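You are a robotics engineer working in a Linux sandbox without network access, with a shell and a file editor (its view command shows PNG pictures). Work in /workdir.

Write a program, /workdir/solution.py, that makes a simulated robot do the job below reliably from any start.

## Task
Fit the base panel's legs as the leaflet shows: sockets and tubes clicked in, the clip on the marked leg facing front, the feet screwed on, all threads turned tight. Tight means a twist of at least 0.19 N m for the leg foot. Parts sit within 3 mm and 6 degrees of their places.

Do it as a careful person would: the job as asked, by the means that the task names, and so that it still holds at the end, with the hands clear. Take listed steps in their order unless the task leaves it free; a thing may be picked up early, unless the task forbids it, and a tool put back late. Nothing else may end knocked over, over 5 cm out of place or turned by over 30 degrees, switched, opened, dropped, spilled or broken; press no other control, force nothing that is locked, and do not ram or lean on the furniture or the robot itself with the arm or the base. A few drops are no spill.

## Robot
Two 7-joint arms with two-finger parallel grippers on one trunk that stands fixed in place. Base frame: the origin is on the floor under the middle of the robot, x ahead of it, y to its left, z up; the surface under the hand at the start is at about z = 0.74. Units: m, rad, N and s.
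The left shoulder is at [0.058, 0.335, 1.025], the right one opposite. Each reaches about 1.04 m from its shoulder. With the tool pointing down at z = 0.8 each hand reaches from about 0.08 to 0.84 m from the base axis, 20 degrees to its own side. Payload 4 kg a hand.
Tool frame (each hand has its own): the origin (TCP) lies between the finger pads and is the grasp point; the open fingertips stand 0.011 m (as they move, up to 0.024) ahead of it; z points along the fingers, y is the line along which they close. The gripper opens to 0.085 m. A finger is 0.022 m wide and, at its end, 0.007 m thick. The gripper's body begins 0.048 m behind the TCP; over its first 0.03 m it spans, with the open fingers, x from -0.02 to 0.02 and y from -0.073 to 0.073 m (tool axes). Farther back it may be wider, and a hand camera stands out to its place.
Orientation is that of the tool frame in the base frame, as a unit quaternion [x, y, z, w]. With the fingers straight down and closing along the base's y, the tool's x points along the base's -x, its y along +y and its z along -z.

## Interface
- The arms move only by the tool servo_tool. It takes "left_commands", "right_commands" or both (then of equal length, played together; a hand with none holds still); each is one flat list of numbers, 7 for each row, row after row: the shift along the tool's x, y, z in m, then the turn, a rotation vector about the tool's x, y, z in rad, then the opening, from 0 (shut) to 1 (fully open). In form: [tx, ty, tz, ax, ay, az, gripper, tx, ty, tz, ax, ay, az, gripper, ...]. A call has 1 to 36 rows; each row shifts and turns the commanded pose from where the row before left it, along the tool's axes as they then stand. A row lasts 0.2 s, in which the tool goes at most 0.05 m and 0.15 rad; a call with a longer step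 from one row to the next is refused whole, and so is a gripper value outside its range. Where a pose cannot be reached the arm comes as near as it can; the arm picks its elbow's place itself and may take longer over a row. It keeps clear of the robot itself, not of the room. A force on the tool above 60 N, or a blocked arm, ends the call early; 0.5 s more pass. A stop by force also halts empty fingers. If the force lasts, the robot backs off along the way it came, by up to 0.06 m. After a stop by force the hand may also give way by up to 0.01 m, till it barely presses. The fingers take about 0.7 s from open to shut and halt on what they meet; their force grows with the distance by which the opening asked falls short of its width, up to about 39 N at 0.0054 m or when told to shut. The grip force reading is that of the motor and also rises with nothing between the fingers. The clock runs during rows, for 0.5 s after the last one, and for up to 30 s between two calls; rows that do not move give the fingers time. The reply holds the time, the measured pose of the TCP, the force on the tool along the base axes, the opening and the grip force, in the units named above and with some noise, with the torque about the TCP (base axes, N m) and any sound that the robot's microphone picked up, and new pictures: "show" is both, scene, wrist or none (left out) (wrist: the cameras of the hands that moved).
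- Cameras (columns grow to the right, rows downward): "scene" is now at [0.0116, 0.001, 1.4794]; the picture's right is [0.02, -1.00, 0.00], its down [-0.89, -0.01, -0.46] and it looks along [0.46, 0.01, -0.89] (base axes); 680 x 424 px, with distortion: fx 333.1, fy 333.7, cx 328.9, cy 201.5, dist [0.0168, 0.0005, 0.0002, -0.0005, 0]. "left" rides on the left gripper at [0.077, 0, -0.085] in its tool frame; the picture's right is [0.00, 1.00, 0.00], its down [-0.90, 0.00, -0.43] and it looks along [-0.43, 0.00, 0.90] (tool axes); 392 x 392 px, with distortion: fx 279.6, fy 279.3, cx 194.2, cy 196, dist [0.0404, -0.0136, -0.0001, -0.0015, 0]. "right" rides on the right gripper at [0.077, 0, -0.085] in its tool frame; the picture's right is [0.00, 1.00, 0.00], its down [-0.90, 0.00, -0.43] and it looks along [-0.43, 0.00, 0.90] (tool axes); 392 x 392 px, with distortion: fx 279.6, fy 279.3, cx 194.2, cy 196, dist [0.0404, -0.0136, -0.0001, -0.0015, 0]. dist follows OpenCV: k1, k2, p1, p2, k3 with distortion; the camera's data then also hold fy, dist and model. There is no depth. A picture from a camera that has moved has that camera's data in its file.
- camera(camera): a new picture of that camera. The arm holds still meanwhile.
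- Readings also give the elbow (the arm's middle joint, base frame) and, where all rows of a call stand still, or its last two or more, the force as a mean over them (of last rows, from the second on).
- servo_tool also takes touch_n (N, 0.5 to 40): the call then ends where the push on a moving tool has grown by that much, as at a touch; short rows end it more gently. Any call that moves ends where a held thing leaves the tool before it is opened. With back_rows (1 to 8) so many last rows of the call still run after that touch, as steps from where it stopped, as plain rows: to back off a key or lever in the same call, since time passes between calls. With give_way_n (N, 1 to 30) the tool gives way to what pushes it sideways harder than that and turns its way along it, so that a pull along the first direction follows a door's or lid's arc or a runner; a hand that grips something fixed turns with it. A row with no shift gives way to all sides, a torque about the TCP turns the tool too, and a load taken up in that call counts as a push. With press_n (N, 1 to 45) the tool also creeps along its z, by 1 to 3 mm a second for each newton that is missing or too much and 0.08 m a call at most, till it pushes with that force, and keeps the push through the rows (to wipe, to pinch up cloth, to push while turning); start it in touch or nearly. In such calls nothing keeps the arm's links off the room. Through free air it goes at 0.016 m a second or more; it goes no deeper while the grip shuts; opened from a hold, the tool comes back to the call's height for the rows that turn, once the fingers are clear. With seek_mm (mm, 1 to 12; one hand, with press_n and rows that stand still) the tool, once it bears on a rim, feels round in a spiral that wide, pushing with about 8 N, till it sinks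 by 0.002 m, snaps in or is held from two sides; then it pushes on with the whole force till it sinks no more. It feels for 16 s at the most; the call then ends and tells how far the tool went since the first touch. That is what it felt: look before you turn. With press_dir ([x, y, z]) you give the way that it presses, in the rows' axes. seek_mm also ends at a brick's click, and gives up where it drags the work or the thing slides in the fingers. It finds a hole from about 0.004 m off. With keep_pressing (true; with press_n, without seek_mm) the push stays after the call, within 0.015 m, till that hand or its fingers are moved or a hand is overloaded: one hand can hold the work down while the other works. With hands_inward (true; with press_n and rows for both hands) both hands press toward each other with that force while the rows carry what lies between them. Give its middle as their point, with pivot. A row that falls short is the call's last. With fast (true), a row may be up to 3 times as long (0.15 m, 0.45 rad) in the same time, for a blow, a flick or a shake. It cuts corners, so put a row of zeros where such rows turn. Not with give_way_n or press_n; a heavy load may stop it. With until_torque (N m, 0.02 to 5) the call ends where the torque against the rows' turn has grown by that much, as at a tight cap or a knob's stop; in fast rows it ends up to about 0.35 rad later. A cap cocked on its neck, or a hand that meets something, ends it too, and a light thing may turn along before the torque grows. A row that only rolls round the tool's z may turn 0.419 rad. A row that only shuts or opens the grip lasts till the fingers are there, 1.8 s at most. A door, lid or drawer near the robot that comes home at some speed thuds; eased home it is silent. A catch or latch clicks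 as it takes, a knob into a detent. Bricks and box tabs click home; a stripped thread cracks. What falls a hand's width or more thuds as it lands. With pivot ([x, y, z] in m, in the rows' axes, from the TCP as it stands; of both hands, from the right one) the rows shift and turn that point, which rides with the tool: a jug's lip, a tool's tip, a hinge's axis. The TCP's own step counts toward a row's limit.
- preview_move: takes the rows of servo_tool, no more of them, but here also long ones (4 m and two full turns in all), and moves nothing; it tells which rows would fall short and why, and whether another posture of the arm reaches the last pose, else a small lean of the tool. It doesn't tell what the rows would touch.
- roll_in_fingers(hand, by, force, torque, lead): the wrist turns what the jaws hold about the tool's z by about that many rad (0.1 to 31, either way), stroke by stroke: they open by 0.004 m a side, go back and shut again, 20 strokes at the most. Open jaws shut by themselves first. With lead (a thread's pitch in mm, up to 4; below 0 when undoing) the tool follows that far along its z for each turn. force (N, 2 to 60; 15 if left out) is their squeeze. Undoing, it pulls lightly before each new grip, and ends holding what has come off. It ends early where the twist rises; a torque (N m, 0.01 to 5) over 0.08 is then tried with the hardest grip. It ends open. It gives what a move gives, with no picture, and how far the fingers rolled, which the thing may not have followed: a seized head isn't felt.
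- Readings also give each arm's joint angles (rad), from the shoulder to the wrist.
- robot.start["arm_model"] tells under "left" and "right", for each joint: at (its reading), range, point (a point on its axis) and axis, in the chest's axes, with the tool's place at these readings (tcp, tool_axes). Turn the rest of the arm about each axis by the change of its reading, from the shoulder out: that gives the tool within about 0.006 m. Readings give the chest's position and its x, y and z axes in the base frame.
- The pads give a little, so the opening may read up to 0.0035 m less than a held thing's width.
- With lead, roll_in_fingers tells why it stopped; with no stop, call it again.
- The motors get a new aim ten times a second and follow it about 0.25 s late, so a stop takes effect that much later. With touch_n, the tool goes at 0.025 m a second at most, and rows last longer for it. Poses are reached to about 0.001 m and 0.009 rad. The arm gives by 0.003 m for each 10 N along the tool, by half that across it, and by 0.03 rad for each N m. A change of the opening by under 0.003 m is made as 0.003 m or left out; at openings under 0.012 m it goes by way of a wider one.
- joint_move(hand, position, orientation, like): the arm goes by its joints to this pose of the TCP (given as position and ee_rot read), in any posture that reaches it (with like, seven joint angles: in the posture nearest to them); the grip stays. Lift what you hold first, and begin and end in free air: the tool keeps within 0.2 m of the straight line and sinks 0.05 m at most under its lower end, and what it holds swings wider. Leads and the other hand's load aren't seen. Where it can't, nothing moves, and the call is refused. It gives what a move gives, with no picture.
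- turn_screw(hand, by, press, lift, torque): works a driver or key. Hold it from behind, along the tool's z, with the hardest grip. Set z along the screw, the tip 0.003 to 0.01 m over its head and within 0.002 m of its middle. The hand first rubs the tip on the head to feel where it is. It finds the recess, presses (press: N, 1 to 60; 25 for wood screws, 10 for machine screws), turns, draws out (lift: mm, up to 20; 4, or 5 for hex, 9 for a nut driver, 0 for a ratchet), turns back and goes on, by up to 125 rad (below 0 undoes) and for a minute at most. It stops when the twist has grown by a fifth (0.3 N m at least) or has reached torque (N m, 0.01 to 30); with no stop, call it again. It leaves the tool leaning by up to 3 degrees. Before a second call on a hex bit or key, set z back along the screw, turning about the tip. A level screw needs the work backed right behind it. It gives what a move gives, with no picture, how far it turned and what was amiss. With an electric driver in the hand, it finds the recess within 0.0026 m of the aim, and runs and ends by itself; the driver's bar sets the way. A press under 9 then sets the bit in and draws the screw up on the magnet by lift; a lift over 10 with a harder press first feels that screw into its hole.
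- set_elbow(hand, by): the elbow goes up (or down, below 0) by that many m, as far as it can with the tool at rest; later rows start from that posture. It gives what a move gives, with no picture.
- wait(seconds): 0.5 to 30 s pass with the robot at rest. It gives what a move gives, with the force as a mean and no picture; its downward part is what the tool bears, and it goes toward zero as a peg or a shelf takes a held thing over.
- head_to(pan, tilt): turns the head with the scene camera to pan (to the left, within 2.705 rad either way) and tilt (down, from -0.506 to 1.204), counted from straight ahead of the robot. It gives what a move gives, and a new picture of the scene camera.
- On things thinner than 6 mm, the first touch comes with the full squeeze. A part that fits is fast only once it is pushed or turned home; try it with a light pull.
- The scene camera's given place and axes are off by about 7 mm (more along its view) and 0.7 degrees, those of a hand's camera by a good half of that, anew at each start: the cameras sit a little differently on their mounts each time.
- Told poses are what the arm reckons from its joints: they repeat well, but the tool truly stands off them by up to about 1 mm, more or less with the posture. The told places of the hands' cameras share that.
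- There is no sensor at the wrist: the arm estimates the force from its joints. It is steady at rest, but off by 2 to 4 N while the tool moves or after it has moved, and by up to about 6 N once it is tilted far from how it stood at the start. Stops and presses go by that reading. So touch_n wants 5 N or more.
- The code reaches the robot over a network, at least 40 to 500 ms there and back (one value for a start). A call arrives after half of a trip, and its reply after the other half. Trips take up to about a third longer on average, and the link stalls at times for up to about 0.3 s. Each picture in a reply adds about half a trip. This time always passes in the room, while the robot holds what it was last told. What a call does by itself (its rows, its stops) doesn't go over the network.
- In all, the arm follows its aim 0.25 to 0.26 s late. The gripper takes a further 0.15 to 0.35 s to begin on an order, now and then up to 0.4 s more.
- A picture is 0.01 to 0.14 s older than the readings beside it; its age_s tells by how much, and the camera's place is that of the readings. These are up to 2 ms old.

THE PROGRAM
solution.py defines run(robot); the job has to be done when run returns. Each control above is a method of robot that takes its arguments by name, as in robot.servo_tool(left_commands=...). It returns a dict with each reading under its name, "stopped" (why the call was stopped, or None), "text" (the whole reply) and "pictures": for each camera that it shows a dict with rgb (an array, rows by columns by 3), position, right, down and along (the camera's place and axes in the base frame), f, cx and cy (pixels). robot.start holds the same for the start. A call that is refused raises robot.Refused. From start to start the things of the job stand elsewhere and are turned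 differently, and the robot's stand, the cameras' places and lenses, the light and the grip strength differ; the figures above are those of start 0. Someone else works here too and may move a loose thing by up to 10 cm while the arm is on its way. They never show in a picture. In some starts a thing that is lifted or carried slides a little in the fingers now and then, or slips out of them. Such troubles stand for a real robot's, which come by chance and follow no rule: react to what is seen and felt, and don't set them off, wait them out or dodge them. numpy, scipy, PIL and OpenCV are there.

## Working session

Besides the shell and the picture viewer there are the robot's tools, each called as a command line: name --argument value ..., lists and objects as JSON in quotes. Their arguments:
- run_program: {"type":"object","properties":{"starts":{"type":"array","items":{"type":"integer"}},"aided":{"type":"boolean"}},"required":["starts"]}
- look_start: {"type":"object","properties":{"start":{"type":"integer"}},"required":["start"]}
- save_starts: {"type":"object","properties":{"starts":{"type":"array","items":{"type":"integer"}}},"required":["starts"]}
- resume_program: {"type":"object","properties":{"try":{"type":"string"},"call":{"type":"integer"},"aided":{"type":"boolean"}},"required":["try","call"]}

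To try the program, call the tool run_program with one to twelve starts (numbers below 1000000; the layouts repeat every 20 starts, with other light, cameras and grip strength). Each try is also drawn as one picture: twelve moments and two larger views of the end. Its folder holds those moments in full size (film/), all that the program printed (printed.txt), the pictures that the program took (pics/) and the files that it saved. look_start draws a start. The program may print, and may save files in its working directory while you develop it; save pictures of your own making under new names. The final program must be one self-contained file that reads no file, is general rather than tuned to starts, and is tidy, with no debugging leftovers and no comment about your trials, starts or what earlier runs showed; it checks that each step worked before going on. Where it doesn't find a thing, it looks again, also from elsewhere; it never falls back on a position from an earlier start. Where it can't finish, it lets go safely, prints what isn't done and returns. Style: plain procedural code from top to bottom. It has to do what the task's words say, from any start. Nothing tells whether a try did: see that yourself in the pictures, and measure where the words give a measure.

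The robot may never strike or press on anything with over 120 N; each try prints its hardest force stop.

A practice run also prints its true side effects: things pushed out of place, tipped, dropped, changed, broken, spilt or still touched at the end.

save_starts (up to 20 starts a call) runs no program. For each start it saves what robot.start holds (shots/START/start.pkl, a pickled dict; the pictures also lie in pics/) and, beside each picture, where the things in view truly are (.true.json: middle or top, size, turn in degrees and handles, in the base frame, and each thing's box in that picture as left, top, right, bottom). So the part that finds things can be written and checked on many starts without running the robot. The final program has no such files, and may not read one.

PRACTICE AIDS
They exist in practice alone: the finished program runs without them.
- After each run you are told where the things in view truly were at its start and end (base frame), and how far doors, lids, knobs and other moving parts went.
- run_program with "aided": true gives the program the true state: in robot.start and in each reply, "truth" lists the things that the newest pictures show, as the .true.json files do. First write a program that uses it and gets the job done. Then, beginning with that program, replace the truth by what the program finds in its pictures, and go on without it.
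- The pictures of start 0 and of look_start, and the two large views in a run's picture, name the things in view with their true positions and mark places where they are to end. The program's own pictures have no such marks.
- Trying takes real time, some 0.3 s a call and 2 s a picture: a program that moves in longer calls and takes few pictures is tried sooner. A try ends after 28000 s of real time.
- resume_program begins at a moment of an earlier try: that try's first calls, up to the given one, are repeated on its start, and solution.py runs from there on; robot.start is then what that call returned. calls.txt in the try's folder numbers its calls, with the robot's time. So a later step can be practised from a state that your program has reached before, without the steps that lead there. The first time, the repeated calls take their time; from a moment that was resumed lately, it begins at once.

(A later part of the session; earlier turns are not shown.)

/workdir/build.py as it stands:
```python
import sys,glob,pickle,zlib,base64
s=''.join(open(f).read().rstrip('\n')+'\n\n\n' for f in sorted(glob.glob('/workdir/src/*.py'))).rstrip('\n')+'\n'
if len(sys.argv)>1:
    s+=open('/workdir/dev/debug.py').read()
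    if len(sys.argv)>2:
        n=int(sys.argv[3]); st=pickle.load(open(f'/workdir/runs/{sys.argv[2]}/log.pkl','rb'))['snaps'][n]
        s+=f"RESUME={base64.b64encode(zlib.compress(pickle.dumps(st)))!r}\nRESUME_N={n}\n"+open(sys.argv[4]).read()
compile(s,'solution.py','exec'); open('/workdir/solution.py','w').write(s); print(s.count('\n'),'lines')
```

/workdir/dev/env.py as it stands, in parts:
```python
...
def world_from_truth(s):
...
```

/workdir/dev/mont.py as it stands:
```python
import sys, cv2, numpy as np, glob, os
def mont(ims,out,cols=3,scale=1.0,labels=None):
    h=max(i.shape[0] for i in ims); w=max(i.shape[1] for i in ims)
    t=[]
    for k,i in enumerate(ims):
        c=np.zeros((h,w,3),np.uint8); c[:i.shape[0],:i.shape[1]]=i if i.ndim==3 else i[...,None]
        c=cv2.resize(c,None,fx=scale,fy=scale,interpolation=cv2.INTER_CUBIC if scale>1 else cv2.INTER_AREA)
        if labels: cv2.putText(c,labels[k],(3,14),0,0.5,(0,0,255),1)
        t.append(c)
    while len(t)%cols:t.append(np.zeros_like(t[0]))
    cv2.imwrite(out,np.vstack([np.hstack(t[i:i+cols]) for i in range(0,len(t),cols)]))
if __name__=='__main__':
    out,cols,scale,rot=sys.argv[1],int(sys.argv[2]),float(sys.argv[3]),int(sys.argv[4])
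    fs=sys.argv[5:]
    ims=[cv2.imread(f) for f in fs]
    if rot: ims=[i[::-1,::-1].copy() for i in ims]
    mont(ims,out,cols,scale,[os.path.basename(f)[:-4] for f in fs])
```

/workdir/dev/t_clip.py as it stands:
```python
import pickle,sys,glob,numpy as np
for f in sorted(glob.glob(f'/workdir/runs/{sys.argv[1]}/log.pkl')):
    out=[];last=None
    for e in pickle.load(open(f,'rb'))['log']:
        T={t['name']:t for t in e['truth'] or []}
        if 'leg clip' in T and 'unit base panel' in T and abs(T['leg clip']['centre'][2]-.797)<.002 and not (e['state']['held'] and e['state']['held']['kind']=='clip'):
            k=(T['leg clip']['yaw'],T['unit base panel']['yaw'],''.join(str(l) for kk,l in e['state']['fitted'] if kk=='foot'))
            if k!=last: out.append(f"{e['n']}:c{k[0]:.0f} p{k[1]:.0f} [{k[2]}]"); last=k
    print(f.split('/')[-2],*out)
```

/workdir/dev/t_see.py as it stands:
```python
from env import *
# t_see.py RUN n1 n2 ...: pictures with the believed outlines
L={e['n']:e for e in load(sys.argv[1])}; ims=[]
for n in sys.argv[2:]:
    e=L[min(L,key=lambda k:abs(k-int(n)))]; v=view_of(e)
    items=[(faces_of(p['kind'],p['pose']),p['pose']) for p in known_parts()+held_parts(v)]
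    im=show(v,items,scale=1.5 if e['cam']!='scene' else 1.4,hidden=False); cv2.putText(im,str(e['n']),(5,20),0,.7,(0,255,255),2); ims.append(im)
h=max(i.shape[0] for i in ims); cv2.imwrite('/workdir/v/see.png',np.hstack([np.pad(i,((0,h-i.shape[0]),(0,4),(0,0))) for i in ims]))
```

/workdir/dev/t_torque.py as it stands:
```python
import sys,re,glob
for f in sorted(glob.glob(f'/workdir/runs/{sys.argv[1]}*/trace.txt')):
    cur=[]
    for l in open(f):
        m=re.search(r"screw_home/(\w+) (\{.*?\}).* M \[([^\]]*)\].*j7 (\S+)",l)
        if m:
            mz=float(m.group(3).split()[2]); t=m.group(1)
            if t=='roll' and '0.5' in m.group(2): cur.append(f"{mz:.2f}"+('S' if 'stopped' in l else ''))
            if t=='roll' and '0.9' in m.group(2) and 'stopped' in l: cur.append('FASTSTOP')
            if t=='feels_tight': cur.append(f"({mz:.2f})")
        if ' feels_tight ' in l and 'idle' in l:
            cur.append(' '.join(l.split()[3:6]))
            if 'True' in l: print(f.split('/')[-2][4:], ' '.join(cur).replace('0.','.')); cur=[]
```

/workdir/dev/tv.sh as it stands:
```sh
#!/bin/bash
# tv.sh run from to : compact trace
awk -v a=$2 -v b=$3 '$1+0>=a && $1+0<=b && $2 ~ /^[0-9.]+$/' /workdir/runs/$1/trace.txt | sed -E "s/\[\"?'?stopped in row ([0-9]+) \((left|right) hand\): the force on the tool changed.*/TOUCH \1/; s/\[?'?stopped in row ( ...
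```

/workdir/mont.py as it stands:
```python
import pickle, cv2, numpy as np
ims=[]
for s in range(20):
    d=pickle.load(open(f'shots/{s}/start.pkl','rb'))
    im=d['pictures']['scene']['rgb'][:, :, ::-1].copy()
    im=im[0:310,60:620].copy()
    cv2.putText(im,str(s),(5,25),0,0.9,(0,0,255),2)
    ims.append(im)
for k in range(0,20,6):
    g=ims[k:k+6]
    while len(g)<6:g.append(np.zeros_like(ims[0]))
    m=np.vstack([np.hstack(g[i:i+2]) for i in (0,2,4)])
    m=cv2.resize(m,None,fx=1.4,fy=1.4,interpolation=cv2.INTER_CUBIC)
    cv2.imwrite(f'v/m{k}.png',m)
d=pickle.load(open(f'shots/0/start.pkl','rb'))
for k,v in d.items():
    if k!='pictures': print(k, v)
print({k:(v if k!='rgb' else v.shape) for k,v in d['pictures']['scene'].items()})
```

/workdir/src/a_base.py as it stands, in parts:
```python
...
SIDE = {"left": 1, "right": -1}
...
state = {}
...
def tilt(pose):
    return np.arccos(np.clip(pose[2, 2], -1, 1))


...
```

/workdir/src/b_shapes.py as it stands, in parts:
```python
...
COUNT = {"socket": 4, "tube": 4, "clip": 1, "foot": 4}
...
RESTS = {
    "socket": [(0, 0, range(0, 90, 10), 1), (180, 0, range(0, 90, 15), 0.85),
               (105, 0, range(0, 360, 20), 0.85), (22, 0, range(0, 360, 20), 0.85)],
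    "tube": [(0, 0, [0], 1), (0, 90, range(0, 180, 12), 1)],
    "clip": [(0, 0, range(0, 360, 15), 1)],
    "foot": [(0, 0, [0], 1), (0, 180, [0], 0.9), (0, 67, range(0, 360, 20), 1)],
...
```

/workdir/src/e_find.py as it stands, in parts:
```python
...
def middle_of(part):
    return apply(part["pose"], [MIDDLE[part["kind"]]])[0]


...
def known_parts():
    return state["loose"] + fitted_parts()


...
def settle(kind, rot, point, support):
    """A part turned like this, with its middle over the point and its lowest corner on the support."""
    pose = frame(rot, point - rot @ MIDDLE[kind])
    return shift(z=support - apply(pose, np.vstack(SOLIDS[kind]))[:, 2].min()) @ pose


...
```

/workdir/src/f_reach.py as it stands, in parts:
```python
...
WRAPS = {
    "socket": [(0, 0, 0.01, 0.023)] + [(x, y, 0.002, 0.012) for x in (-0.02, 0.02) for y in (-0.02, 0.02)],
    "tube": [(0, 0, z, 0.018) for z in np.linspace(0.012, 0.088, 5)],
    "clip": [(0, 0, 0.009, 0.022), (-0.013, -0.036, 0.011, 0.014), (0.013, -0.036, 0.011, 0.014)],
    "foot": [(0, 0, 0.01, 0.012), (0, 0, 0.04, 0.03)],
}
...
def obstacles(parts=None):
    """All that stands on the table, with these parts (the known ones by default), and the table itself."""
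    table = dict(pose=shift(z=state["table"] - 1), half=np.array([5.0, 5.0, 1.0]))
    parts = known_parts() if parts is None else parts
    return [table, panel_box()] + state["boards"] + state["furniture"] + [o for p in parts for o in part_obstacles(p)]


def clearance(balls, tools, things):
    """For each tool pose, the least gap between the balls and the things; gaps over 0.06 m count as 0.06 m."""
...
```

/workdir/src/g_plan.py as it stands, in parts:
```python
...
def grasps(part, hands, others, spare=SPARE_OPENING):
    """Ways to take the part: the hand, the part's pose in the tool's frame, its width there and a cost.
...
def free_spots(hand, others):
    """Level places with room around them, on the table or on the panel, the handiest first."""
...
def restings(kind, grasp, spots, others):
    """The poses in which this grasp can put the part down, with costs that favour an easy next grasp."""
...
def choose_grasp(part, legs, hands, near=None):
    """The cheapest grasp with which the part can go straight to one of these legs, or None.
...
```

```bash
cd /workdir/dev; export OPENBLAS_NUM_THREADS=1; cat > t_stress.py <<'EOF'
from env import *
rng=np.random.default_rng(int(sys.argv[1])); t0=time.time(); hist={}
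kinds=list(COUNT)
while time.time()-t0<float(sys.argv[2]):
    s=int(rng.integers(20)); world_from_truth(s); state['hand']=rng.choice(list(SIDE)); state['marked']=2
    kind=kinds[rng.integers(4)]; leg=2 if kind=='clip' else int(rng.integers(4))
    for k in kinds[:kinds.index(kind)+1]:
        for l in ([2] if k=='clip' else range(4)):
            if (k,l)!=(kind,leg): state['fitted'][k,l]=np.eye(4)
    cand=[p for p in state['loose'] if p['kind']==kind]
    if not cand: continue
    p=cand[rng.integers(len(cand))]
    state['loose']=[q for q in state['loose'] if kinds.index(q['kind'])>kinds.index(kind)]
    for _ in range(200):
        a=rng.uniform(0,7); c=middle_of(p)+rng.uniform(.03,.1)*np.array([np.cos(a),np.sin(a),0])
        roll,lean,_,_=RESTS[kind][rng.integers(len(RESTS[kind]))]
        pose=settle(kind,Rotation.from_euler('xyz',(roll,lean,rng.uniform(0,360)),degrees=True).as_matrix(),c,.74)
        W=np.array(WRAPS[kind])
        if clearance(W,pose[None],obstacles()[1:])[0]>0.002 and c[0]>0.21 and abs(c[1])<0.58: break
    else: continue
    p['pose']=pose; state['loose'].append(p); o=[]; first=f"{s} {kind} leg{leg} {c[:2].round(2)} tilt {np.degrees(tilt(pose)):.0f}"
    for n in range(7):
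        pl=choose_grasp(p,[leg],list(SIDE))
        if pl is None: o.append(f'NONE gap {clearance(W,p["pose"][None],obstacles()[1:])[0]:.3f} grasps {len(grasps(p,list(SIDE),[q for q in known_parts() if q is not p]))}'); break
        state['hand']=pl['hand']
        if pl['leg'] is not None: break
        oth=[q for q in known_parts() if q is not p]; ps,cs=restings(kind,pl,free_spots(pl['hand'],oth),oth); p['pose']=ps[cs.argmin()]
        o.append(f"{pl['hand'][0]}{np.degrees(tilt(p['pose'])):.0f}{middle_of(p)[:2].round(2)}")
    key=(kind,'none' if pl is None else len(o)); hist[key]=hist.get(key,0)+1
    if pl is None or len(o)>3: print(first,*o[:4],flush=True)
print(sorted(hist.items(),key=str))
EOF
(timeout 400 python t_stress.py 1 240 > /tmp/p1.txt 2>&1 &) ; timeout 400 python t_stress.py 2 240 > /tmp/p2.txt 2>&1; sleep 15; cat /tmp/p1.txt /tmp/p2.txt | cut -c1-420
```

```text
11 socket leg0 [0.45 0.21] tilt 105 NONE gap -0.029 grasps 0
[(('clip', 0), 72), (('foot', 0), 48), (('foot', 1), 19), (('socket', 'none'), 1), (('socket', 0), 34), (('socket', 1), 18), (('socket', 2), 21), (('socket', 3), 3), (('tube', 0), 64), (('tube', 1), 12)]
[(('clip', 0), 47), (('clip', 1), 1), (('foot', 0), 50), (('foot', 1), 28), (('foot', 2), 1), (('socket', 0), 26), (('socket', 1), 16), (('socket', 2), 21), (('socket', 3), 3), (('tube', 0), 46), (('tube', 1), 8)]
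```

```bash
cd /workdir; python build.py d
```

```text
1955 lines
```

run_program --starts '[12,13,14,15,16,17,18,19]' --aided true

```text
start 12: the program ran to its end; ended at 1488 s after 589 calls; force stops 0; side effects: none; picture: runs/021_start12/film.png
truly, at the start (base frame, m): unit base panel middle [0.349, 0.085, 0.749], turned -91.0 degrees; leg clip middle [0.461, 0.506, 0.751], turned -108.0 degrees; leg socket middle [0.28, 0.406, 0.761], turned -89.0 degrees; leg tube middle [0.494, 0.325, 0.756], turned -12.0 degrees; leg foot middle [0.612, -0.205, 0.764], turned -48.0 degrees; leg socket middle [0.281, 0.321, 0.761], turned -89.0 degrees; leg tube middle [0.47, -0.216, 0.756], turned 101.0 degrees; leg foot middle [0.292, -0.368, 0.764], turned 144.0 degrees; leg socket middle [0.365, 0.407, 0.761], turned -89.0 degrees; leg tube middle [0.482, 0.413, 0.756], turned -147.0 degrees; leg foot middle [0.392, -0.386, 0.764], turned 159.0 degrees; leg socket middle [0.366, 0.322, 0.761], turned -89.0 degrees; leg tube middle [0.531, -0.355, 0.756], turned 145.0 degrees; leg foot middle [0.372, -0.248, 0.767], turned -90.0 degrees; socket board middle [0.323, 0.364, 0.746], turned -89.0 degrees; foot board middle [0.33, -0.205, 0.752], turned -90.0 degrees
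truly, at the end (base frame, m): unit base panel middle [0.351, 0.084, 0.749], turned -92.0 degrees; leg clip middle [0.256, 0.222, 0.797], turned -91.0 degrees; leg socket middle [0.257, -0.048, 0.767], turned 88.0 degrees; leg tube middle [0.257, -0.048, 0.813], turned 37.0 degrees; leg foot middle [0.445, 0.216, 0.865], turned 142.0 degrees; leg socket middle [0.265, 0.222, 0.767], turned -92.0 degrees; leg tube middle [0.265, 0.222, 0.813], turned 34.0 degrees; leg foot middle [0.257, -0.048, 0.865], turned -24.0 degrees; leg socket middle [0.445, 0.216, 0.767], turned -92.0 degrees; leg tube middle [0.445, 0.216, 0.813], turned -3.0 degrees; leg foot middle [0.437, -0.053, 0.865], turned 67.0 degrees; leg socket middle [0.437, -0.053, 0.767], turned -92.0 degrees; leg tube middle [0.437, -0.053, 0.813], turned -128.0 degrees; leg foot middle [0.265, 0.222, 0.865], turned 31.0 degrees; socket board middle [0.323, 0.364, 0.746], turned -89.0 degrees
Setback: no foot is in sight and in reach.
All sockets, tubes, the clip and the feet are fitted.
fitted 13 t 1488.0 calls 589

start 13: the program ran to its end; ended at 1395 s after 533 calls; force stops 0; side effects: none; picture: runs/021_start13/film.png
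truly, at the start (base frame, m): unit base panel middle [0.427, 0.028, 0.749], turned -91.0 degrees; leg clip middle [0.595, 0.447, 0.751], turned -111.0 degrees; leg socket middle [0.326, 0.386, 0.761], turned -97.0 degrees; leg tube middle [0.511, 0.259, 0.79], turned -92.0 degrees; leg foot middle [0.303, -0.247, 0.765], turned 111.0 degrees; leg socket middle [0.316, 0.302, 0.761], turned -97.0 degrees; leg tube middle [0.585, -0.214, 0.756], turned 154.0 degrees; leg foot middle [0.348, -0.425, 0.764], turned -161.0 degrees; leg socket middle [0.411, 0.376, 0.761], turned -97.0 degrees; leg tube middle [0.518, 0.322, 0.756], turned 179.0 degrees; leg foot middle [0.437, -0.227, 0.767], turned -90.0 degrees; leg socket middle [0.401, 0.292, 0.761], turned -97.0 degrees; leg tube middle [0.544, -0.312, 0.79], turned -86.0 degrees; leg foot middle [0.448, -0.362, 0.765], turned 47.0 degrees; leaflet middle [0.72, 0.126, 0.873], turned -95.0 degrees; foot board middle [0.395, -0.27, 0.752], turned -90.0 degrees
truly, at the end (base frame, m): unit base panel middle [0.425, 0.031, 0.749], turned -92.0 degrees; leg clip middle [0.33, 0.169, 0.797], turned -92.0 degrees; leg socket middle [0.339, 0.169, 0.767], turned -92.0 degrees; leg tube middle [0.511, -0.106, 0.813], turned 109.0 degrees; leg foot middle [0.519, 0.164, 0.865], turned -55.0 degrees; leg socket middle [0.519, 0.164, 0.767], turned 88.0 degrees; leg tube middle [0.519, 0.164, 0.813], turned 51.0 degrees; leg foot middle [0.331, -0.101, 0.865], turned 141.0 degrees; leg socket middle [0.331, -0.101, 0.767], turned 88.0 degrees; leg tube middle [0.331, -0.101, 0.813], turned -130.0 degrees; leg foot middle [0.511, -0.106, 0.865], turned 26.0 degrees; leg socket middle [0.511, -0.106, 0.767], turned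 -92.0 degrees; leg tube middle [0.339, 0.169, 0.813], turned 116.0 degrees; leg foot middle [0.339, 0.169, 0.865], turned -130.0 degrees; socket board middle [0.364, 0.339, 0.746], turned -97.0 degrees
Setback: the clip is not home.
All sockets, tubes, the clip and the feet are fitted.
fitted 13 t 1394.5 calls 533

start 14: the program ran to its end; ended at 1693 s after 637 calls; force stops 0; side effects: none; picture: runs/021_start14/film.png
truly, at the start (base frame, m): unit base panel middle [0.406, -0.08, 0.749], turned -93.0 degrees; leg clip middle [0.606, 0.335, 0.751], turned 42.0 degrees; leg socket middle [0.337, 0.32, 0.761], turned -103.0 degrees; leg tube middle [0.642, 0.163, 0.756], turned -95.0 degrees; leg foot middle [0.305, -0.361, 0.767], turned -82.0 degrees; leg socket middle [0.317, 0.238, 0.761], turned -103.0 degrees; leg tube middle [0.566, -0.308, 0.79], turned -99.0 degrees; leg foot middle [0.297, -0.519, 0.759], turned -144.0 degrees; leg socket middle [0.419, 0.301, 0.761], turned -103.0 degrees; leg tube middle [0.585, 0.202, 0.79], turned -80.0 degrees; leg foot middle [0.513, -0.386, 0.764], turned -111.0 degrees; leg socket middle [0.4, 0.218, 0.761], turned -103.0 degrees; leg tube middle [0.499, -0.308, 0.79], turned -104.0 degrees; leg foot middle [0.52, -0.529, 0.764], turned 158.0 degrees; socket board middle [0.368, 0.269, 0.746], turned -103.0 degrees; foot board middle [0.353, -0.397, 0.752], turned -82.0 degrees
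truly, at the end (base frame, m): unit base panel middle [0.406, -0.081, 0.749], turned -93.0 degrees; leg clip middle [0.315, 0.059, 0.797], turned -92.0 degrees; leg socket middle [0.324, 0.059, 0.767], turned -92.0 degrees; leg tube middle [0.324, 0.059, 0.813], turned 42.0 degrees; leg foot middle [0.309, -0.211, 0.865], turned 109.0 degrees; leg socket middle [0.488, -0.221, 0.767], turned -93.0 degrees; leg tube middle [0.488, -0.221, 0.813], turned 20.0 degrees; leg foot middle [0.504, 0.048, 0.865], turned -91.0 degrees; leg socket middle [0.504, 0.048, 0.767], turned -93.0 degrees; leg tube middle [0.504, 0.048, 0.813], turned -130.0 degrees; leg foot middle [0.488, -0.221, 0.865], turned -116.0 degrees; leg socket middle [0.309, -0.211, 0.767], turned -93.0 degrees; leg tube middle [0.309, -0.211, 0.813], turned -35.0 degrees; leg foot middle [0.324, 0.059, 0.865], turned 102.0 degrees; foot board middle [0.353, -0.397, 0.752], turned -82.0 degrees
Setback: the socket has slipped out of the fingers.
Setback: the clip is not where it was.
Setback: the clip is not where it was.
Setback: the clip is not home.
All sockets, tubes, the clip and the feet are fitted.
fitted 13 t 1692.8 calls 637

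start 15: the program ran to its end; ended at 1456 s after 623 calls; force stops 0; side effects: none; picture: runs/021_start15/film.png
truly, at the start (base frame, m): unit base panel middle [0.448, -0.008, 0.749], turned 0.0 degrees; leg clip middle [0.495, 0.372, 0.751], turned -106.0 degrees; leg socket middle [0.289, 0.292, 0.761], turned -81.0 degrees; leg tube middle [0.542, 0.198, 0.756], turned 1.0 degrees; leg foot middle [0.455, -0.523, 0.764], turned -34.0 degrees; leg socket middle [0.302, 0.208, 0.761], turned -81.0 degrees; leg tube middle [0.562, -0.222, 0.756], turned -147.0 degrees; leg foot middle [0.341, -0.383, 0.767], turned -70.0 degrees; leg socket middle [0.373, 0.305, 0.761], turned -81.0 degrees; leg tube middle [0.643, 0.197, 0.79], turned -67.0 degrees; leg foot middle [0.392, -0.274, 0.767], turned -70.0 degrees; leg socket middle [0.386, 0.221, 0.761], turned -81.0 degrees; leg tube middle [0.57, -0.45, 0.756], turned 151.0 degrees; leg foot middle [0.314, -0.494, 0.764], turned -173.0 degrees; foot board middle [0.366, -0.328, 0.752], turned -70.0 degrees; socket board middle [0.337, 0.257, 0.746], turned -81.0 degrees
truly, at the end (base frame, m): unit base panel middle [0.433, -0.027, 0.749], turned -12.0 degrees; leg clip middle [0.281, -0.098, 0.797], turned -11.0 degrees; leg socket middle [0.547, -0.143, 0.767], turned 168.0 degrees; leg tube middle [0.282, -0.089, 0.813], turned 74.0 degrees; leg foot middle [0.583, 0.034, 0.865], turned 175.0 degrees; leg socket middle [0.583, 0.034, 0.767], turned -12.0 degrees; leg tube middle [0.547, -0.143, 0.813], turned -162.0 degrees; leg foot middle [0.282, -0.089, 0.865], turned -153.0 degrees; leg socket middle [0.282, -0.089, 0.767], turned 168.0 degrees; leg tube middle [0.319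, 0.088, 0.813], turned -178.0 degrees; leg foot middle [0.319, 0.088, 0.865], turned 131.0 degrees; leg socket middle [0.319, 0.088, 0.767], turned 169.0 degrees; leg tube middle [0.583, 0.034, 0.813], turned 61.0 degrees; leg foot middle [0.547, -0.143, 0.865], turned 176.0 degrees; foot board middle [0.366, -0.328, 0.752], turned -70.0 degrees
Setback: the tube has slipped out of the fingers.
Setback: the clip is not home.
All sockets, tubes, the clip and the feet are fitted.
fitted 13 t 1455.7 calls 623

start 16: the program ran to its end; ended at 1500 s after 526 calls; force stops 0; side effects: none; picture: runs/021_start16/film.png
truly, at the start (base frame, m): unit base panel middle [0.422, -0.012, 0.749], turned -95.0 degrees; leg clip middle [0.575, 0.39, 0.751], turned 66.0 degrees; leg socket middle [0.335, 0.353, 0.761], turned -108.0 degrees; leg tube middle [0.525, 0.24, 0.79], turned -72.0 degrees; leg foot middle [0.281, -0.306, 0.767], turned -90.0 degrees; leg socket middle [0.309, 0.272, 0.761], turned -108.0 degrees; leg tube middle [0.612, -0.26, 0.79], turned -98.0 degrees; leg foot middle [0.282, -0.391, 0.767], turned -90.0 degrees; leg socket middle [0.416, 0.327, 0.761], turned -108.0 degrees; leg tube middle [0.563, 0.296, 0.79], turned -95.0 degrees; leg foot middle [0.633, -0.332, 0.764], turned 17.0 degrees; leg socket middle [0.39, 0.246, 0.761], turned -108.0 degrees; leg tube middle [0.522, -0.337, 0.756], turned -157.0 degrees; leg foot middle [0.532, -0.446, 0.764], turned 170.0 degrees; socket board middle [0.363, 0.3, 0.746], turned -108.0 degrees; foot board middle [0.324, -0.348, 0.752], turned -90.0 degrees
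truly, at the end (base frame, m): unit base panel middle [0.424, -0.012, 0.749], turned -96.0 degrees; leg clip middle [0.339, 0.132, 0.797], turned -96.0 degrees; leg socket middle [0.348, 0.131, 0.767], turned -96.0 degrees; leg tube middle [0.5, -0.156, 0.813], turned -159.0 degrees; leg foot middle [0.348, 0.131, 0.865], turned -76.0 degrees; leg socket middle [0.32, -0.137, 0.767], turned -96.0 degrees; leg tube middle [0.32, -0.137, 0.813], turned 48.0 degrees; leg foot middle [0.32, -0.137, 0.865], turned 26.0 degrees; leg socket middle [0.527, 0.113, 0.767], turned -96.0 degrees; leg tube middle [0.527, 0.113, 0.813], turned 22.0 degrees; leg foot middle [0.527, 0.113, 0.865], turned -79.0 degrees; leg socket middle [0.5, -0.156, 0.767], turned -96.0 degrees; leg tube middle [0.348, 0.131, 0.813], turned -33.0 degrees; leg foot middle [0.5, -0.156, 0.865], turned 62.0 degrees; foot board middle [0.324, -0.348, 0.752], turned -90.0 degrees
Setback: the tube has slipped out of the fingers.
Setback: no foot is in sight and in reach.
All sockets, tubes, the clip and the feet are fitted.
fitted 13 t 1499.8 calls 526

start 17: the program ran to its end; ended at 1294 s after 473 calls; force stops 0; side effects: none; picture: runs/021_start17/film.png
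truly, at the start (base frame, m): unit base panel middle [0.492, 0.037, 0.749], turned -90.0 degrees; leg clip middle [0.596, 0.395, 0.751], turned -53.0 degrees; leg socket middle [0.31, 0.392, 0.761], turned -93.0 degrees; leg tube middle [0.628, 0.292, 0.79], turned -71.0 degrees; leg foot middle [0.336, -0.22, 0.767], turned -92.0 degrees; leg socket middle [0.305, 0.307, 0.761], turned -93.0 degrees; leg tube middle [0.529, -0.198, 0.756], turned 149.0 degrees; leg foot middle [0.369, -0.43, 0.764], turned 106.0 degrees; leg socket middle [0.395, 0.387, 0.761], turned -93.0 degrees; leg tube middle [0.568, 0.304, 0.79], turned -68.0 degrees; leg foot middle [0.702, -0.277, 0.764], turned 148.0 degrees; leg socket middle [0.39, 0.302, 0.761], turned -93.0 degrees; leg tube middle [0.531, -0.254, 0.756], turned 133.0 degrees; leg foot middle [0.526, -0.359, 0.764], turned 60.0 degrees; foot board middle [0.377, -0.264, 0.752], turned -92.0 degrees; socket board middle [0.35, 0.347, 0.746], turned -93.0 degrees
truly, at the end (base frame, m): unit base panel middle [0.491, 0.036, 0.749], turned -91.0 degrees; leg clip middle [0.393, 0.172, 0.797], turned -93.0 degrees; leg socket middle [0.58, -0.1, 0.767], turned -91.0 degrees; leg tube middle [0.403, 0.172, 0.813], turned 8.0 degrees; leg foot middle [0.583, 0.169, 0.865], turned 26.0 degrees; leg socket middle [0.403, 0.172, 0.767], turned 89.0 degrees; leg tube middle [0.4, -0.098, 0.813], turned -46.0 degrees; leg foot middle [0.4, -0.098, 0.865], turned -135.0 degrees; leg socket middle [0.4, -0.098, 0.767], turned 89.0 degrees; leg tube middle [0.583, 0.169, 0.813], turned -106.0 degrees; leg foot middle [0.58, -0.1, 0.865], turned -97.0 degrees; leg socket middle [0.583, 0.169, 0.767], turned -91.0 degrees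; leg tube middle [0.58, -0.1, 0.813], turned -91.0 degrees; leg foot middle [0.403, 0.172, 0.865], turned 28.0 degrees; socket board middle [0.35, 0.347, 0.746], turned -93.0 degrees
Setback: the tube can't be gripped where it is.
All sockets, tubes, the clip and the feet are fitted.
fitted 13 t 1294.2 calls 473

start 18: the program ran to its end; ended at 1282 s after 520 calls; force stops 0; side effects: none; picture: runs/021_start18/film.png
truly, at the start (base frame, m): unit base panel middle [0.458, -0.004, 0.749], turned -92.0 degrees; leg clip middle [0.567, 0.396, 0.751], turned -98.0 degrees; leg socket middle [0.359, 0.333, 0.761], turned -94.0 degrees; leg tube middle [0.539, 0.228, 0.79], turned -103.0 degrees; leg foot middle [0.324, -0.271, 0.767], turned -88.0 degrees; leg socket middle [0.353, 0.249, 0.761], turned -94.0 degrees; leg tube middle [0.572, -0.244, 0.756], turned 168.0 degrees; leg foot middle [0.348, -0.476, 0.764], turned 22.0 degrees; leg socket middle [0.444, 0.327, 0.761], turned -94.0 degrees; leg tube middle [0.562, 0.288, 0.79], turned -81.0 degrees; leg foot middle [0.731, -0.302, 0.764], turned -80.0 degrees; leg socket middle [0.438, 0.243, 0.761], turned -94.0 degrees; leg tube middle [0.566, -0.317, 0.756], turned 0.0 degrees; leg foot middle [0.572, -0.444, 0.764], turned -41.0 degrees; foot board middle [0.368, -0.312, 0.752], turned -88.0 degrees; socket board middle [0.399, 0.288, 0.746], turned -94.0 degrees
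truly, at the end (base frame, m): unit base panel middle [0.458, -0.002, 0.749], turned -95.0 degrees; leg clip middle [0.371, 0.141, 0.797], turned -96.0 degrees; leg socket middle [0.357, -0.128, 0.767], turned -95.0 degrees; leg tube middle [0.357, -0.128, 0.813], turned -169.0 degrees; leg foot middle [0.56, 0.125, 0.865], turned -179.0 degrees; leg socket middle [0.56, 0.125, 0.767], turned 85.0 degrees; leg tube middle [0.56, 0.125, 0.813], turned 31.0 degrees; leg foot middle [0.357, -0.128, 0.865], turned 2.0 degrees; leg socket middle [0.381, 0.141, 0.767], turned -95.0 degrees; leg tube middle [0.381, 0.141, 0.813], turned 33.0 degrees; leg foot middle [0.381, 0.141, 0.865], turned 29.0 degrees; leg socket middle [0.536, -0.144, 0.767], turned -95.0 degrees; leg tube middle [0.536, -0.144, 0.813], turned -105.0 degrees; leg foot middle [0.536, -0.144, 0.865], turned -136.0 degrees
Setback: the fingers have missed the foot.
All sockets, tubes, the clip and the feet are fitted.
fitted 13 t 1281.8 calls 520

start 19: the program ran to its end; ended at 1529 s after 570 calls; force stops 0; side effects: none; picture: runs/021_start19/film.png
truly, at the start (base frame, m): unit base panel middle [0.402, 0.084, 0.749], turned -80.0 degrees; leg clip middle [0.576, 0.481, 0.751], turned -119.0 degrees; leg socket middle [0.294, 0.451, 0.761], turned -88.0 degrees; leg tube middle [0.551, 0.326, 0.79], turned -78.0 degrees; leg foot middle [0.302, -0.177, 0.767], turned -90.0 degrees; leg socket middle [0.297, 0.366, 0.761], turned -88.0 degrees; leg tube middle [0.482, -0.164, 0.79], turned -81.0 degrees; leg foot middle [0.424, -0.364, 0.764], turned -35.0 degrees; leg socket middle [0.379, 0.454, 0.761], turned -88.0 degrees; leg tube middle [0.459, 0.395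, 0.79], turned -125.0 degrees; leg foot middle [0.292, -0.398, 0.764], turned 155.0 degrees; leg socket middle [0.382, 0.369, 0.761], turned -88.0 degrees; leg tube middle [0.479, -0.254, 0.756], turned 130.0 degrees; leg foot middle [0.579, -0.281, 0.764], turned -118.0 degrees; foot board middle [0.345, -0.22, 0.752], turned -90.0 degrees; socket board middle [0.338, 0.41, 0.746], turned -88.0 degrees
truly, at the end (base frame, m): unit base panel middle [0.405, 0.087, 0.749], turned -82.0 degrees; leg clip middle [0.287, 0.206, 0.797], turned -82.0 degrees; leg socket middle [0.297, 0.208, 0.767], turned 98.0 degrees; leg tube middle [0.513, -0.034, 0.813], turned -137.0 degrees; leg foot middle [0.475, 0.234, 0.865], turned 40.0 degrees; leg socket middle [0.335, -0.059, 0.767], turned 98.0 degrees; leg tube middle [0.297, 0.208, 0.813], turned 99.0 degrees; leg foot middle [0.335, -0.059, 0.865], turned -97.0 degrees; leg socket middle [0.513, -0.034, 0.767], turned -82.0 degrees; leg tube middle [0.475, 0.234, 0.813], turned -135.0 degrees; leg foot middle [0.513, -0.034, 0.865], turned -73.0 degrees; leg socket middle [0.475, 0.234, 0.767], turned 98.0 degrees; leg tube middle [0.335, -0.059, 0.813], turned -117.0 degrees; leg foot middle [0.297, 0.208, 0.865], turned 8.0 degrees; socket board middle [0.338, 0.41, 0.746], turned -88.0 degrees
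Setback: the fingers have missed the clip.
Setback: the clip is not home.
Setback: the hand has no room there.
All sockets, tubes, the clip and the feet are fitted.
fitted 13 t 1528.6 calls 570
```

```bash
cd /workdir; python dev/t_clip.py '021_*'; python dev/t_torque.py 021 | cut -c1-110; grep -h "panel d" runs/021_start15/trace.txt | awk '{gsub(/\[ +/,"["); print}' | awk '{x=$0; gsub(/[\[\]]/," ",x); split(x,a," "); if (a[5]^2+a[6]^2>9 || a[7]^2>1) print}'
```

```text
021_start12 351:c-91 p-91 [] 371:c-91 p-91 [0] 411:c-91 p-92 [0] 466:c-91 p-92 [01] 516:c-92 p-92 [012] 536:c-91 p-92 [0123]
021_start13 286:c-87 p-91 [] 302:c-92 p-91 [] 322:c-92 p-91 [0] 413:c-92 p-91 [01] 436:c-92 p-91 [012] 474:c-92 p-92 [012] 525:c-92 p-92 [0123]
021_start14 391:c-98 p-93 [] 407:c-92 p-93 [] 430:c-92 p-93 [0] 467:c-93 p-94 [0] 518:c-93 p-94 [01] 569:c-92 p-93 [012] 589:c-92 p-93 [0123]
021_start15 355:c6 p0 [] 371:c0 p0 [] 391:c0 p0 [0] 434:c-16 p-11 [0] 454:c-16 p-11 [02] 548:c-16 p-11 [021] 599:c-17 p-12 [0213] 615:c-11 p-12 [0213]
021_start16 293:c-94 p-95 [] 346:c-94 p-95 [0] 396:c-94 p-95 [01] 457:c-96 p-96 [012] 478:c-96 p-96 [0123]
021_start17 258:c-92 p-90 [] 306:c-93 p-90 [0] 360:c-93 p-91 [01] 380:c-93 p-90 [012] 416:c-93 p-91 [012] 465:c-93 p-91 [0123]
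021_start18 283:c-93 p-92 [] 351:c-94 p-92 [1] 400:c-95 p-94 [12] 452:c-95 p-94 [123] 475:c-95 p-94 [1230] 513:c-96 p-95 [1230]
021_start19 298:c-85 p-81 [] 344:c-81 p-81 [] 396:c-81 p-81 [0] 417:c-81 p-81 [01] 509:c-82 p-81 [012] 560:c-82 p-82 [0123]
start12 (.26) (.81) True idle .01
start12 (.20) (.69) True idle -.07
start12 (.21) (.80) True idle -.06
start12 (.09) (.26) (.33) (.29) (.23) (.43) (.76) True idle -.04
start13 (.26) (.88) True idle .15
start13 (.19) (.53) (1.10) True idle .17
start13 (.16) (.50) (.82) True idle -.02
start13 (.50) (.78) True idle -.04
start14 (.13) (.45) (.76) True idle .00
start14 (.36) (.59) (.95) True idle .01
start14 (.26) (.88) True idle .01
start14 (.26) (.80) True idle .00
start15 (.28) (.64) (.73) (.74) (.98) True idle .11
start15 (.31) (.89) True idle .07
start15 (.38) (.68) (1.17) True idle .08
start15 (.16) (.47) (.77) True idle .05
start16 (.38) (1.08) True idle .04
start16 (.32) (.95) True idle .14
start16 (.15) (.49) (.70) True idle -.02
start16 (.08) (.62) (.98) True idle -.01
start17 (.37) (.87) True idle .11
start17 (.26) (.81) True idle .06
start17 (.27) (.80) True idle .05
start17 (.14) (.47) (1.02) True idle .03
start18 (.44) (.75) True idle .03
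start18 (.04) (.34) (.52) (.71) True idle -.02
start18 (.22) (.52) (1.11) True idle -.03
start18 (.18) (.53) (.82) True idle .02
start19 (.20) (.77) (1.08) True idle .10
start19 (.33) (.93) True idle .10
start19 (.20) (.54) (1.10) True idle .05
start19 (.20) (.85) True idle .07
 434  884.6 panel d [-16.  -22.4] -10.7 err [-0.3 -0. ] -0.0
```

```bash
cd /workdir; for s in 12 14 16 17 18 19; do echo == $s; grep -E "!! " runs/021_start$s/trace.txt | awk '!seen[$1]++' | cut -c1-110; done
```

```text
== 12
 411  926.3 !! fit_next no foot is in sight and in reach
== 14
  90  203.5 !! play the socket has slipped out of the fingers
 312  689.6 !! locate the clip is not where it was
 319  709.4 !! locate the clip is not where it was
 391  900.1 !! make_fast the clip is not home
== 16
 179  416.9 !! play the tube has slipped out of the fingers
 396 1043.1 !! fit_next no foot is in sight and in reach
== 17
 124  284.0 !! take the tube can't be gripped where it is
== 18
 296  588.1 !! close_on the fingers have missed the foot
== 19
 273  604.4 !! close_on the fingers have missed the clip
 298  659.0 !! make_fast the clip is not home
 456 1131.1 !! look_at the hand has no room there
```

```bash
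cd /workdir; dev/tv.sh 021_start15 412 435 170; dev/tv.sh 021_start19 446 460 170; dev/tv.sh 021_start14 305 345 130 | grep -v " off "; cd dev; OPENBLAS_NUM_THREADS=1 python t_see.py 021_start14 312 319 316
```

```text
 412 809.2 roll {ut: 0.9} p [0.3141 0.0833 0.895] F [-0.3 -1. 1.2] M [-0.2 -0.12 0.08] w 0.0575 j7 1.876
 413 810.4 let_go/set_grip p [0.314 0.0839 0.8938] F [-0.6 0.4 -1.] M [-0.1 -0.22 -0.02] w 0.0721 j7 1.869
 414 814.9 roll p [0.3145 0.0835 0.8939] F [0.6 0.9 -1.3] M [-0.05 0.11 0.1] w 0.0721 j7 -1.869
 415 816.6 shut_on/set_grip p [0.3145 0.0835 0.8942] F [0.5 1. -1.4] M [-0.09 0.09 0.1] w 0.0568 j7 -1.869
 416 823.8 roll {ut: 0.9} p [0.3143 0.0834 0.8914] F [0.1 -1.4 2.8] M [0.04 0.12 0.21] w 0.0568 j7 1.866
 417 825.0 let_go/set_grip p [0.3146 0.0836 0.8902] F [1. -1.1 -0.6] M [0.09 0.21 0.14] w 0.0724 j7 1.859
 418 829.4 roll p [0.3151 0.0832 0.8913] F [0. -0.4 -1.6] M [-0.01 0.02 0.03] w 0.0724 j7 -1.801
 419 831.2 shut_on/set_grip p [0.3145 0.0836 0.8908] F [0.1 -0.8 -1.2] M [0.09 0.04 0.06] w 0.0571 j7 -1.801
 420 833.0 roll {ut: 0.9} p [0.3146 0.0834 0.8903] F [0.5 -0.2 -0.8] M [0.1 0.15 0.11] w 0.0571 j7 -1.176
 421 840.4 roll {ut: 0.45} p [0.3139 0.0825 0.8898] F [-0.6 -3.3 -1.3] M [0.09 0.22 0.07] w 0.0571 j7 -0.796
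 422 848.5 roll {ut: 0.45} p [0.314 0.0835 0.8895] F [0. -3.2 -2.3] M [-0.02 -0.1 0.05] w 0.0571 j7 -0.405
 423 857.0 roll {ut: 0.45} p [0.3142 0.0833 0.8895] F [1.5 -1.5 -5.4] M [0.11 0.11 0.12] w 0.0571 j7 -0.002
 424 864.4 roll {ut: 0.45} p [0.3148 0.0837 0.8897] F [0.5 -1.2 -4.3] M [0.07 0. -0.01] w 0.0571 j7 0.422
 425 872.6 roll {ut: 0.45} p [0.3145 0.0835 0.89] F [1.6 -1.6 -4.9] M [0.21 0.08 0.26] w 0.0571 j7 0.827
 426 877.3 roll {ut: 0.45} p [0.3142 0.0842 0.8883] F [-1.3 0.2 -1.4] M [-0.1 0.08 0.16] w 0.0571 j7 1.072 TORQUE 21
 427 878.1 feels_tight p [0.3145 0.0844 0.8883] F [-2.6 0.1 -1.5] M [-0.04 0.03 0.28] w 0.0571 j7 1.077
 428 878.9 feels_tight p [0.3154 0.085 0.8883] F [-2. 1.1 -1.6] M [-0.02 -0.14 0.64] w 0.0571 j7 1.082
 429 879.6 feels_tight p [0.3154 0.0849 0.8883] F [-1.8 1.8 -1.5] M [-0.03 -0.09 0.73] w 0.0571 j7 1.082
 429 879.6 off feels_tight 1 [0.1 -0. -0.] [-0. -0. -0.026] q0 [1.192 0.351 0.552 2.059 -0.253 0.796 1.082] q [1.192 0.351 0.552 2.059 -0.251 0.794 1.082] model [0.4 0.37
 430 880.4 feels_tight p [0.3175 0.0841 0.8882] F [3.5 0. -1.3] M [-0.05 0.08 0.74] w 0.0571 j7 1.098
 431 881.1 feels_tight p [0.3175 0.0841 0.8882] F [3.5 -0.3 -1.3] M [-0.04 0.13 0.98] w 0.0571 j7 1.1
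 431 881.1 feels_tight True idle 0.11 M 0.98 {}
 432 883.1 off let_go/set_grip 1 [0.2 2.1 1.2] [0.003 -0.002 0.029] q0 [1.187 0.351 0.546 2.058 -0.25 0.792 1.1] q [1.185 0.353 0.536 2.059 -0.243 0.789 1.121] model [0.4
 434 884.6 panel d [-16. -22.4] -10.7 err [-0.3 -0.] -0.0
 434 884.6 standing foot 0 left z 0.8 yaw 0.0 true z 0.865 yaw 143.0
 434 884.6 ===== foot loose fff cpu 64
 434 884.6 take left [0.3417 -0.383 0.7743] tilt 0 leg 2 cost 0.5
 446 1098.8 let_go/set_grip p [0.5152 -0.0335 0.889] F [1.2 0.9 -2.] M [0.09 0.06 -0.06] w 0.0729 j7 1.557
 447 1103.0 roll p [0.5154 -0.0335 0.8895] F [-0.3 0.8 -1.2] M [-0.13 -0.21 -0.11] w 0.0729 j7 -1.765
 448 1105.2 shut_on/set_grip p [0.5155 -0.0336 0.8898] F [-0.6 1.1 1.] M [-0.04 -0.1 0.07] w 0.0573 j7 -1.765
 449 1112.8 roll {ut: 0.45} p [0.5152 -0.0336 0.8895] F [0.2 1. -0.8] M [-0.09 0.03 0.01] w 0.0573 j7 -1.279
 450 1122.8 roll {ut: 0.45} p [0.5151 -0.0334 0.8893] F [0.2 -0.3 -1.2] M [0.17 -0.08 0.22] w 0.0573 j7 -0.803
 451 1125.8 roll {ut: 0.45} p [0.5151 -0.0334 0.8892] F [1.1 0.5 -0.6] M [0.14 -0.01 0.19] w 0.0573 j7 -0.707 TORQUE 9
 452 1126.9 feels_tight p [0.5151 -0.0334 0.8892] F [1.2 0.3 -0.5] M [0.11 0.01 0.33] w 0.0573 j7 -0.707
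 453 1127.9 feels_tight p [0.5151 -0.0334 0.8892] F [1. -0.4 -0.4] M [0.1 -0.01 0.93] w 0.0573 j7 -0.705
 453 1127.9 feels_tight True idle 0.10 M 0.93 {(foot, 1): np.float64(0.0)}
 456 1131.1 panel d [0.7 -0.] -0.1 err [0.8 -0.4] -0.1
 456 1131.1 standing foot 1 left z -0.5 yaw 0.0 true z 0.865 yaw 9.0
 456 1131.1 ===== foot loose ff cpu 60
 456 1131.1 take left [0.425 -0.3645 0.7693] tilt 0 leg 3 cost 0.6
 456 1131.1 !! look_at the hand has no room there
 456 1131.1 !! take the hand has no room there
 456 1131.1 !! fit_next the hand has no room there
 456 1131.1 back_off
 457 1134.5 survey
 460 1147.0 standing foot 2 scene None true z 0.865 yaw 122.0
 460 1147.0 standing foot 3 scene None true z 0.865 yaw 9.0
 460 1147.0 ===== foot loose ff cpu 62
 460 1147.0 take right [0.5776 -0.279 0.7698] tilt 0 leg 2 cost 0.6
 308 681.3 put_down/slide {touch_n: 6} p [0.4315 0.2092 0.7728] F [2. -0.6 0.8] M [0.13 0.51 0.18] w 0.0604 j7 0.756 TOUCH 3
 310 684.3 ===== clip loose ffffc cpu 43
 310 684.3 take left [0.43 0.21 0.7505] tilt 0 leg 2 cost 0.4
 312 689.6 !! locate the clip is not where it was
 312 689.6 !! take the clip is not where it was
 312 689.6 !! fit_next the clip is not where it was
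 312 689.6 back_off
 313 693.2 survey
 316 700.6 standing clip 2 scene None true z 0.762 yaw 159.0
 316 700.6 ===== clip loose cffff cpu 47
 316 700.6 take left [0.4442 0.2072 0.7505] tilt 0 leg None cost 5.6
 319 709.4 !! locate the clip is not where it was
 319 709.4 !! take the clip is not where it was
 319 709.4 !! fit_next the clip is not where it was
 319 709.4 back_off
 320 712.9 survey
 323 718.8 standing clip 2 scene None true z 0.762 yaw 159.0
 333 742.9 go calls 1 q [-1.319 -0.332 -1.702 1.712 -0.518 1.4 1.623] model [0.48 0.07 1.22 0.92]
 335 746.6 go calls 1 q [-2.192 -0.709 -2.014 1.115 -0.805 1.714 1.902] model [0.63 0.08 1.46 1.27]
 337 762.4 go calls 1 q [-2.138 -0.351 -1.735 1.6 -0.346 1.484 2.342] model [0.51 0.21 1.43 1.63]
```

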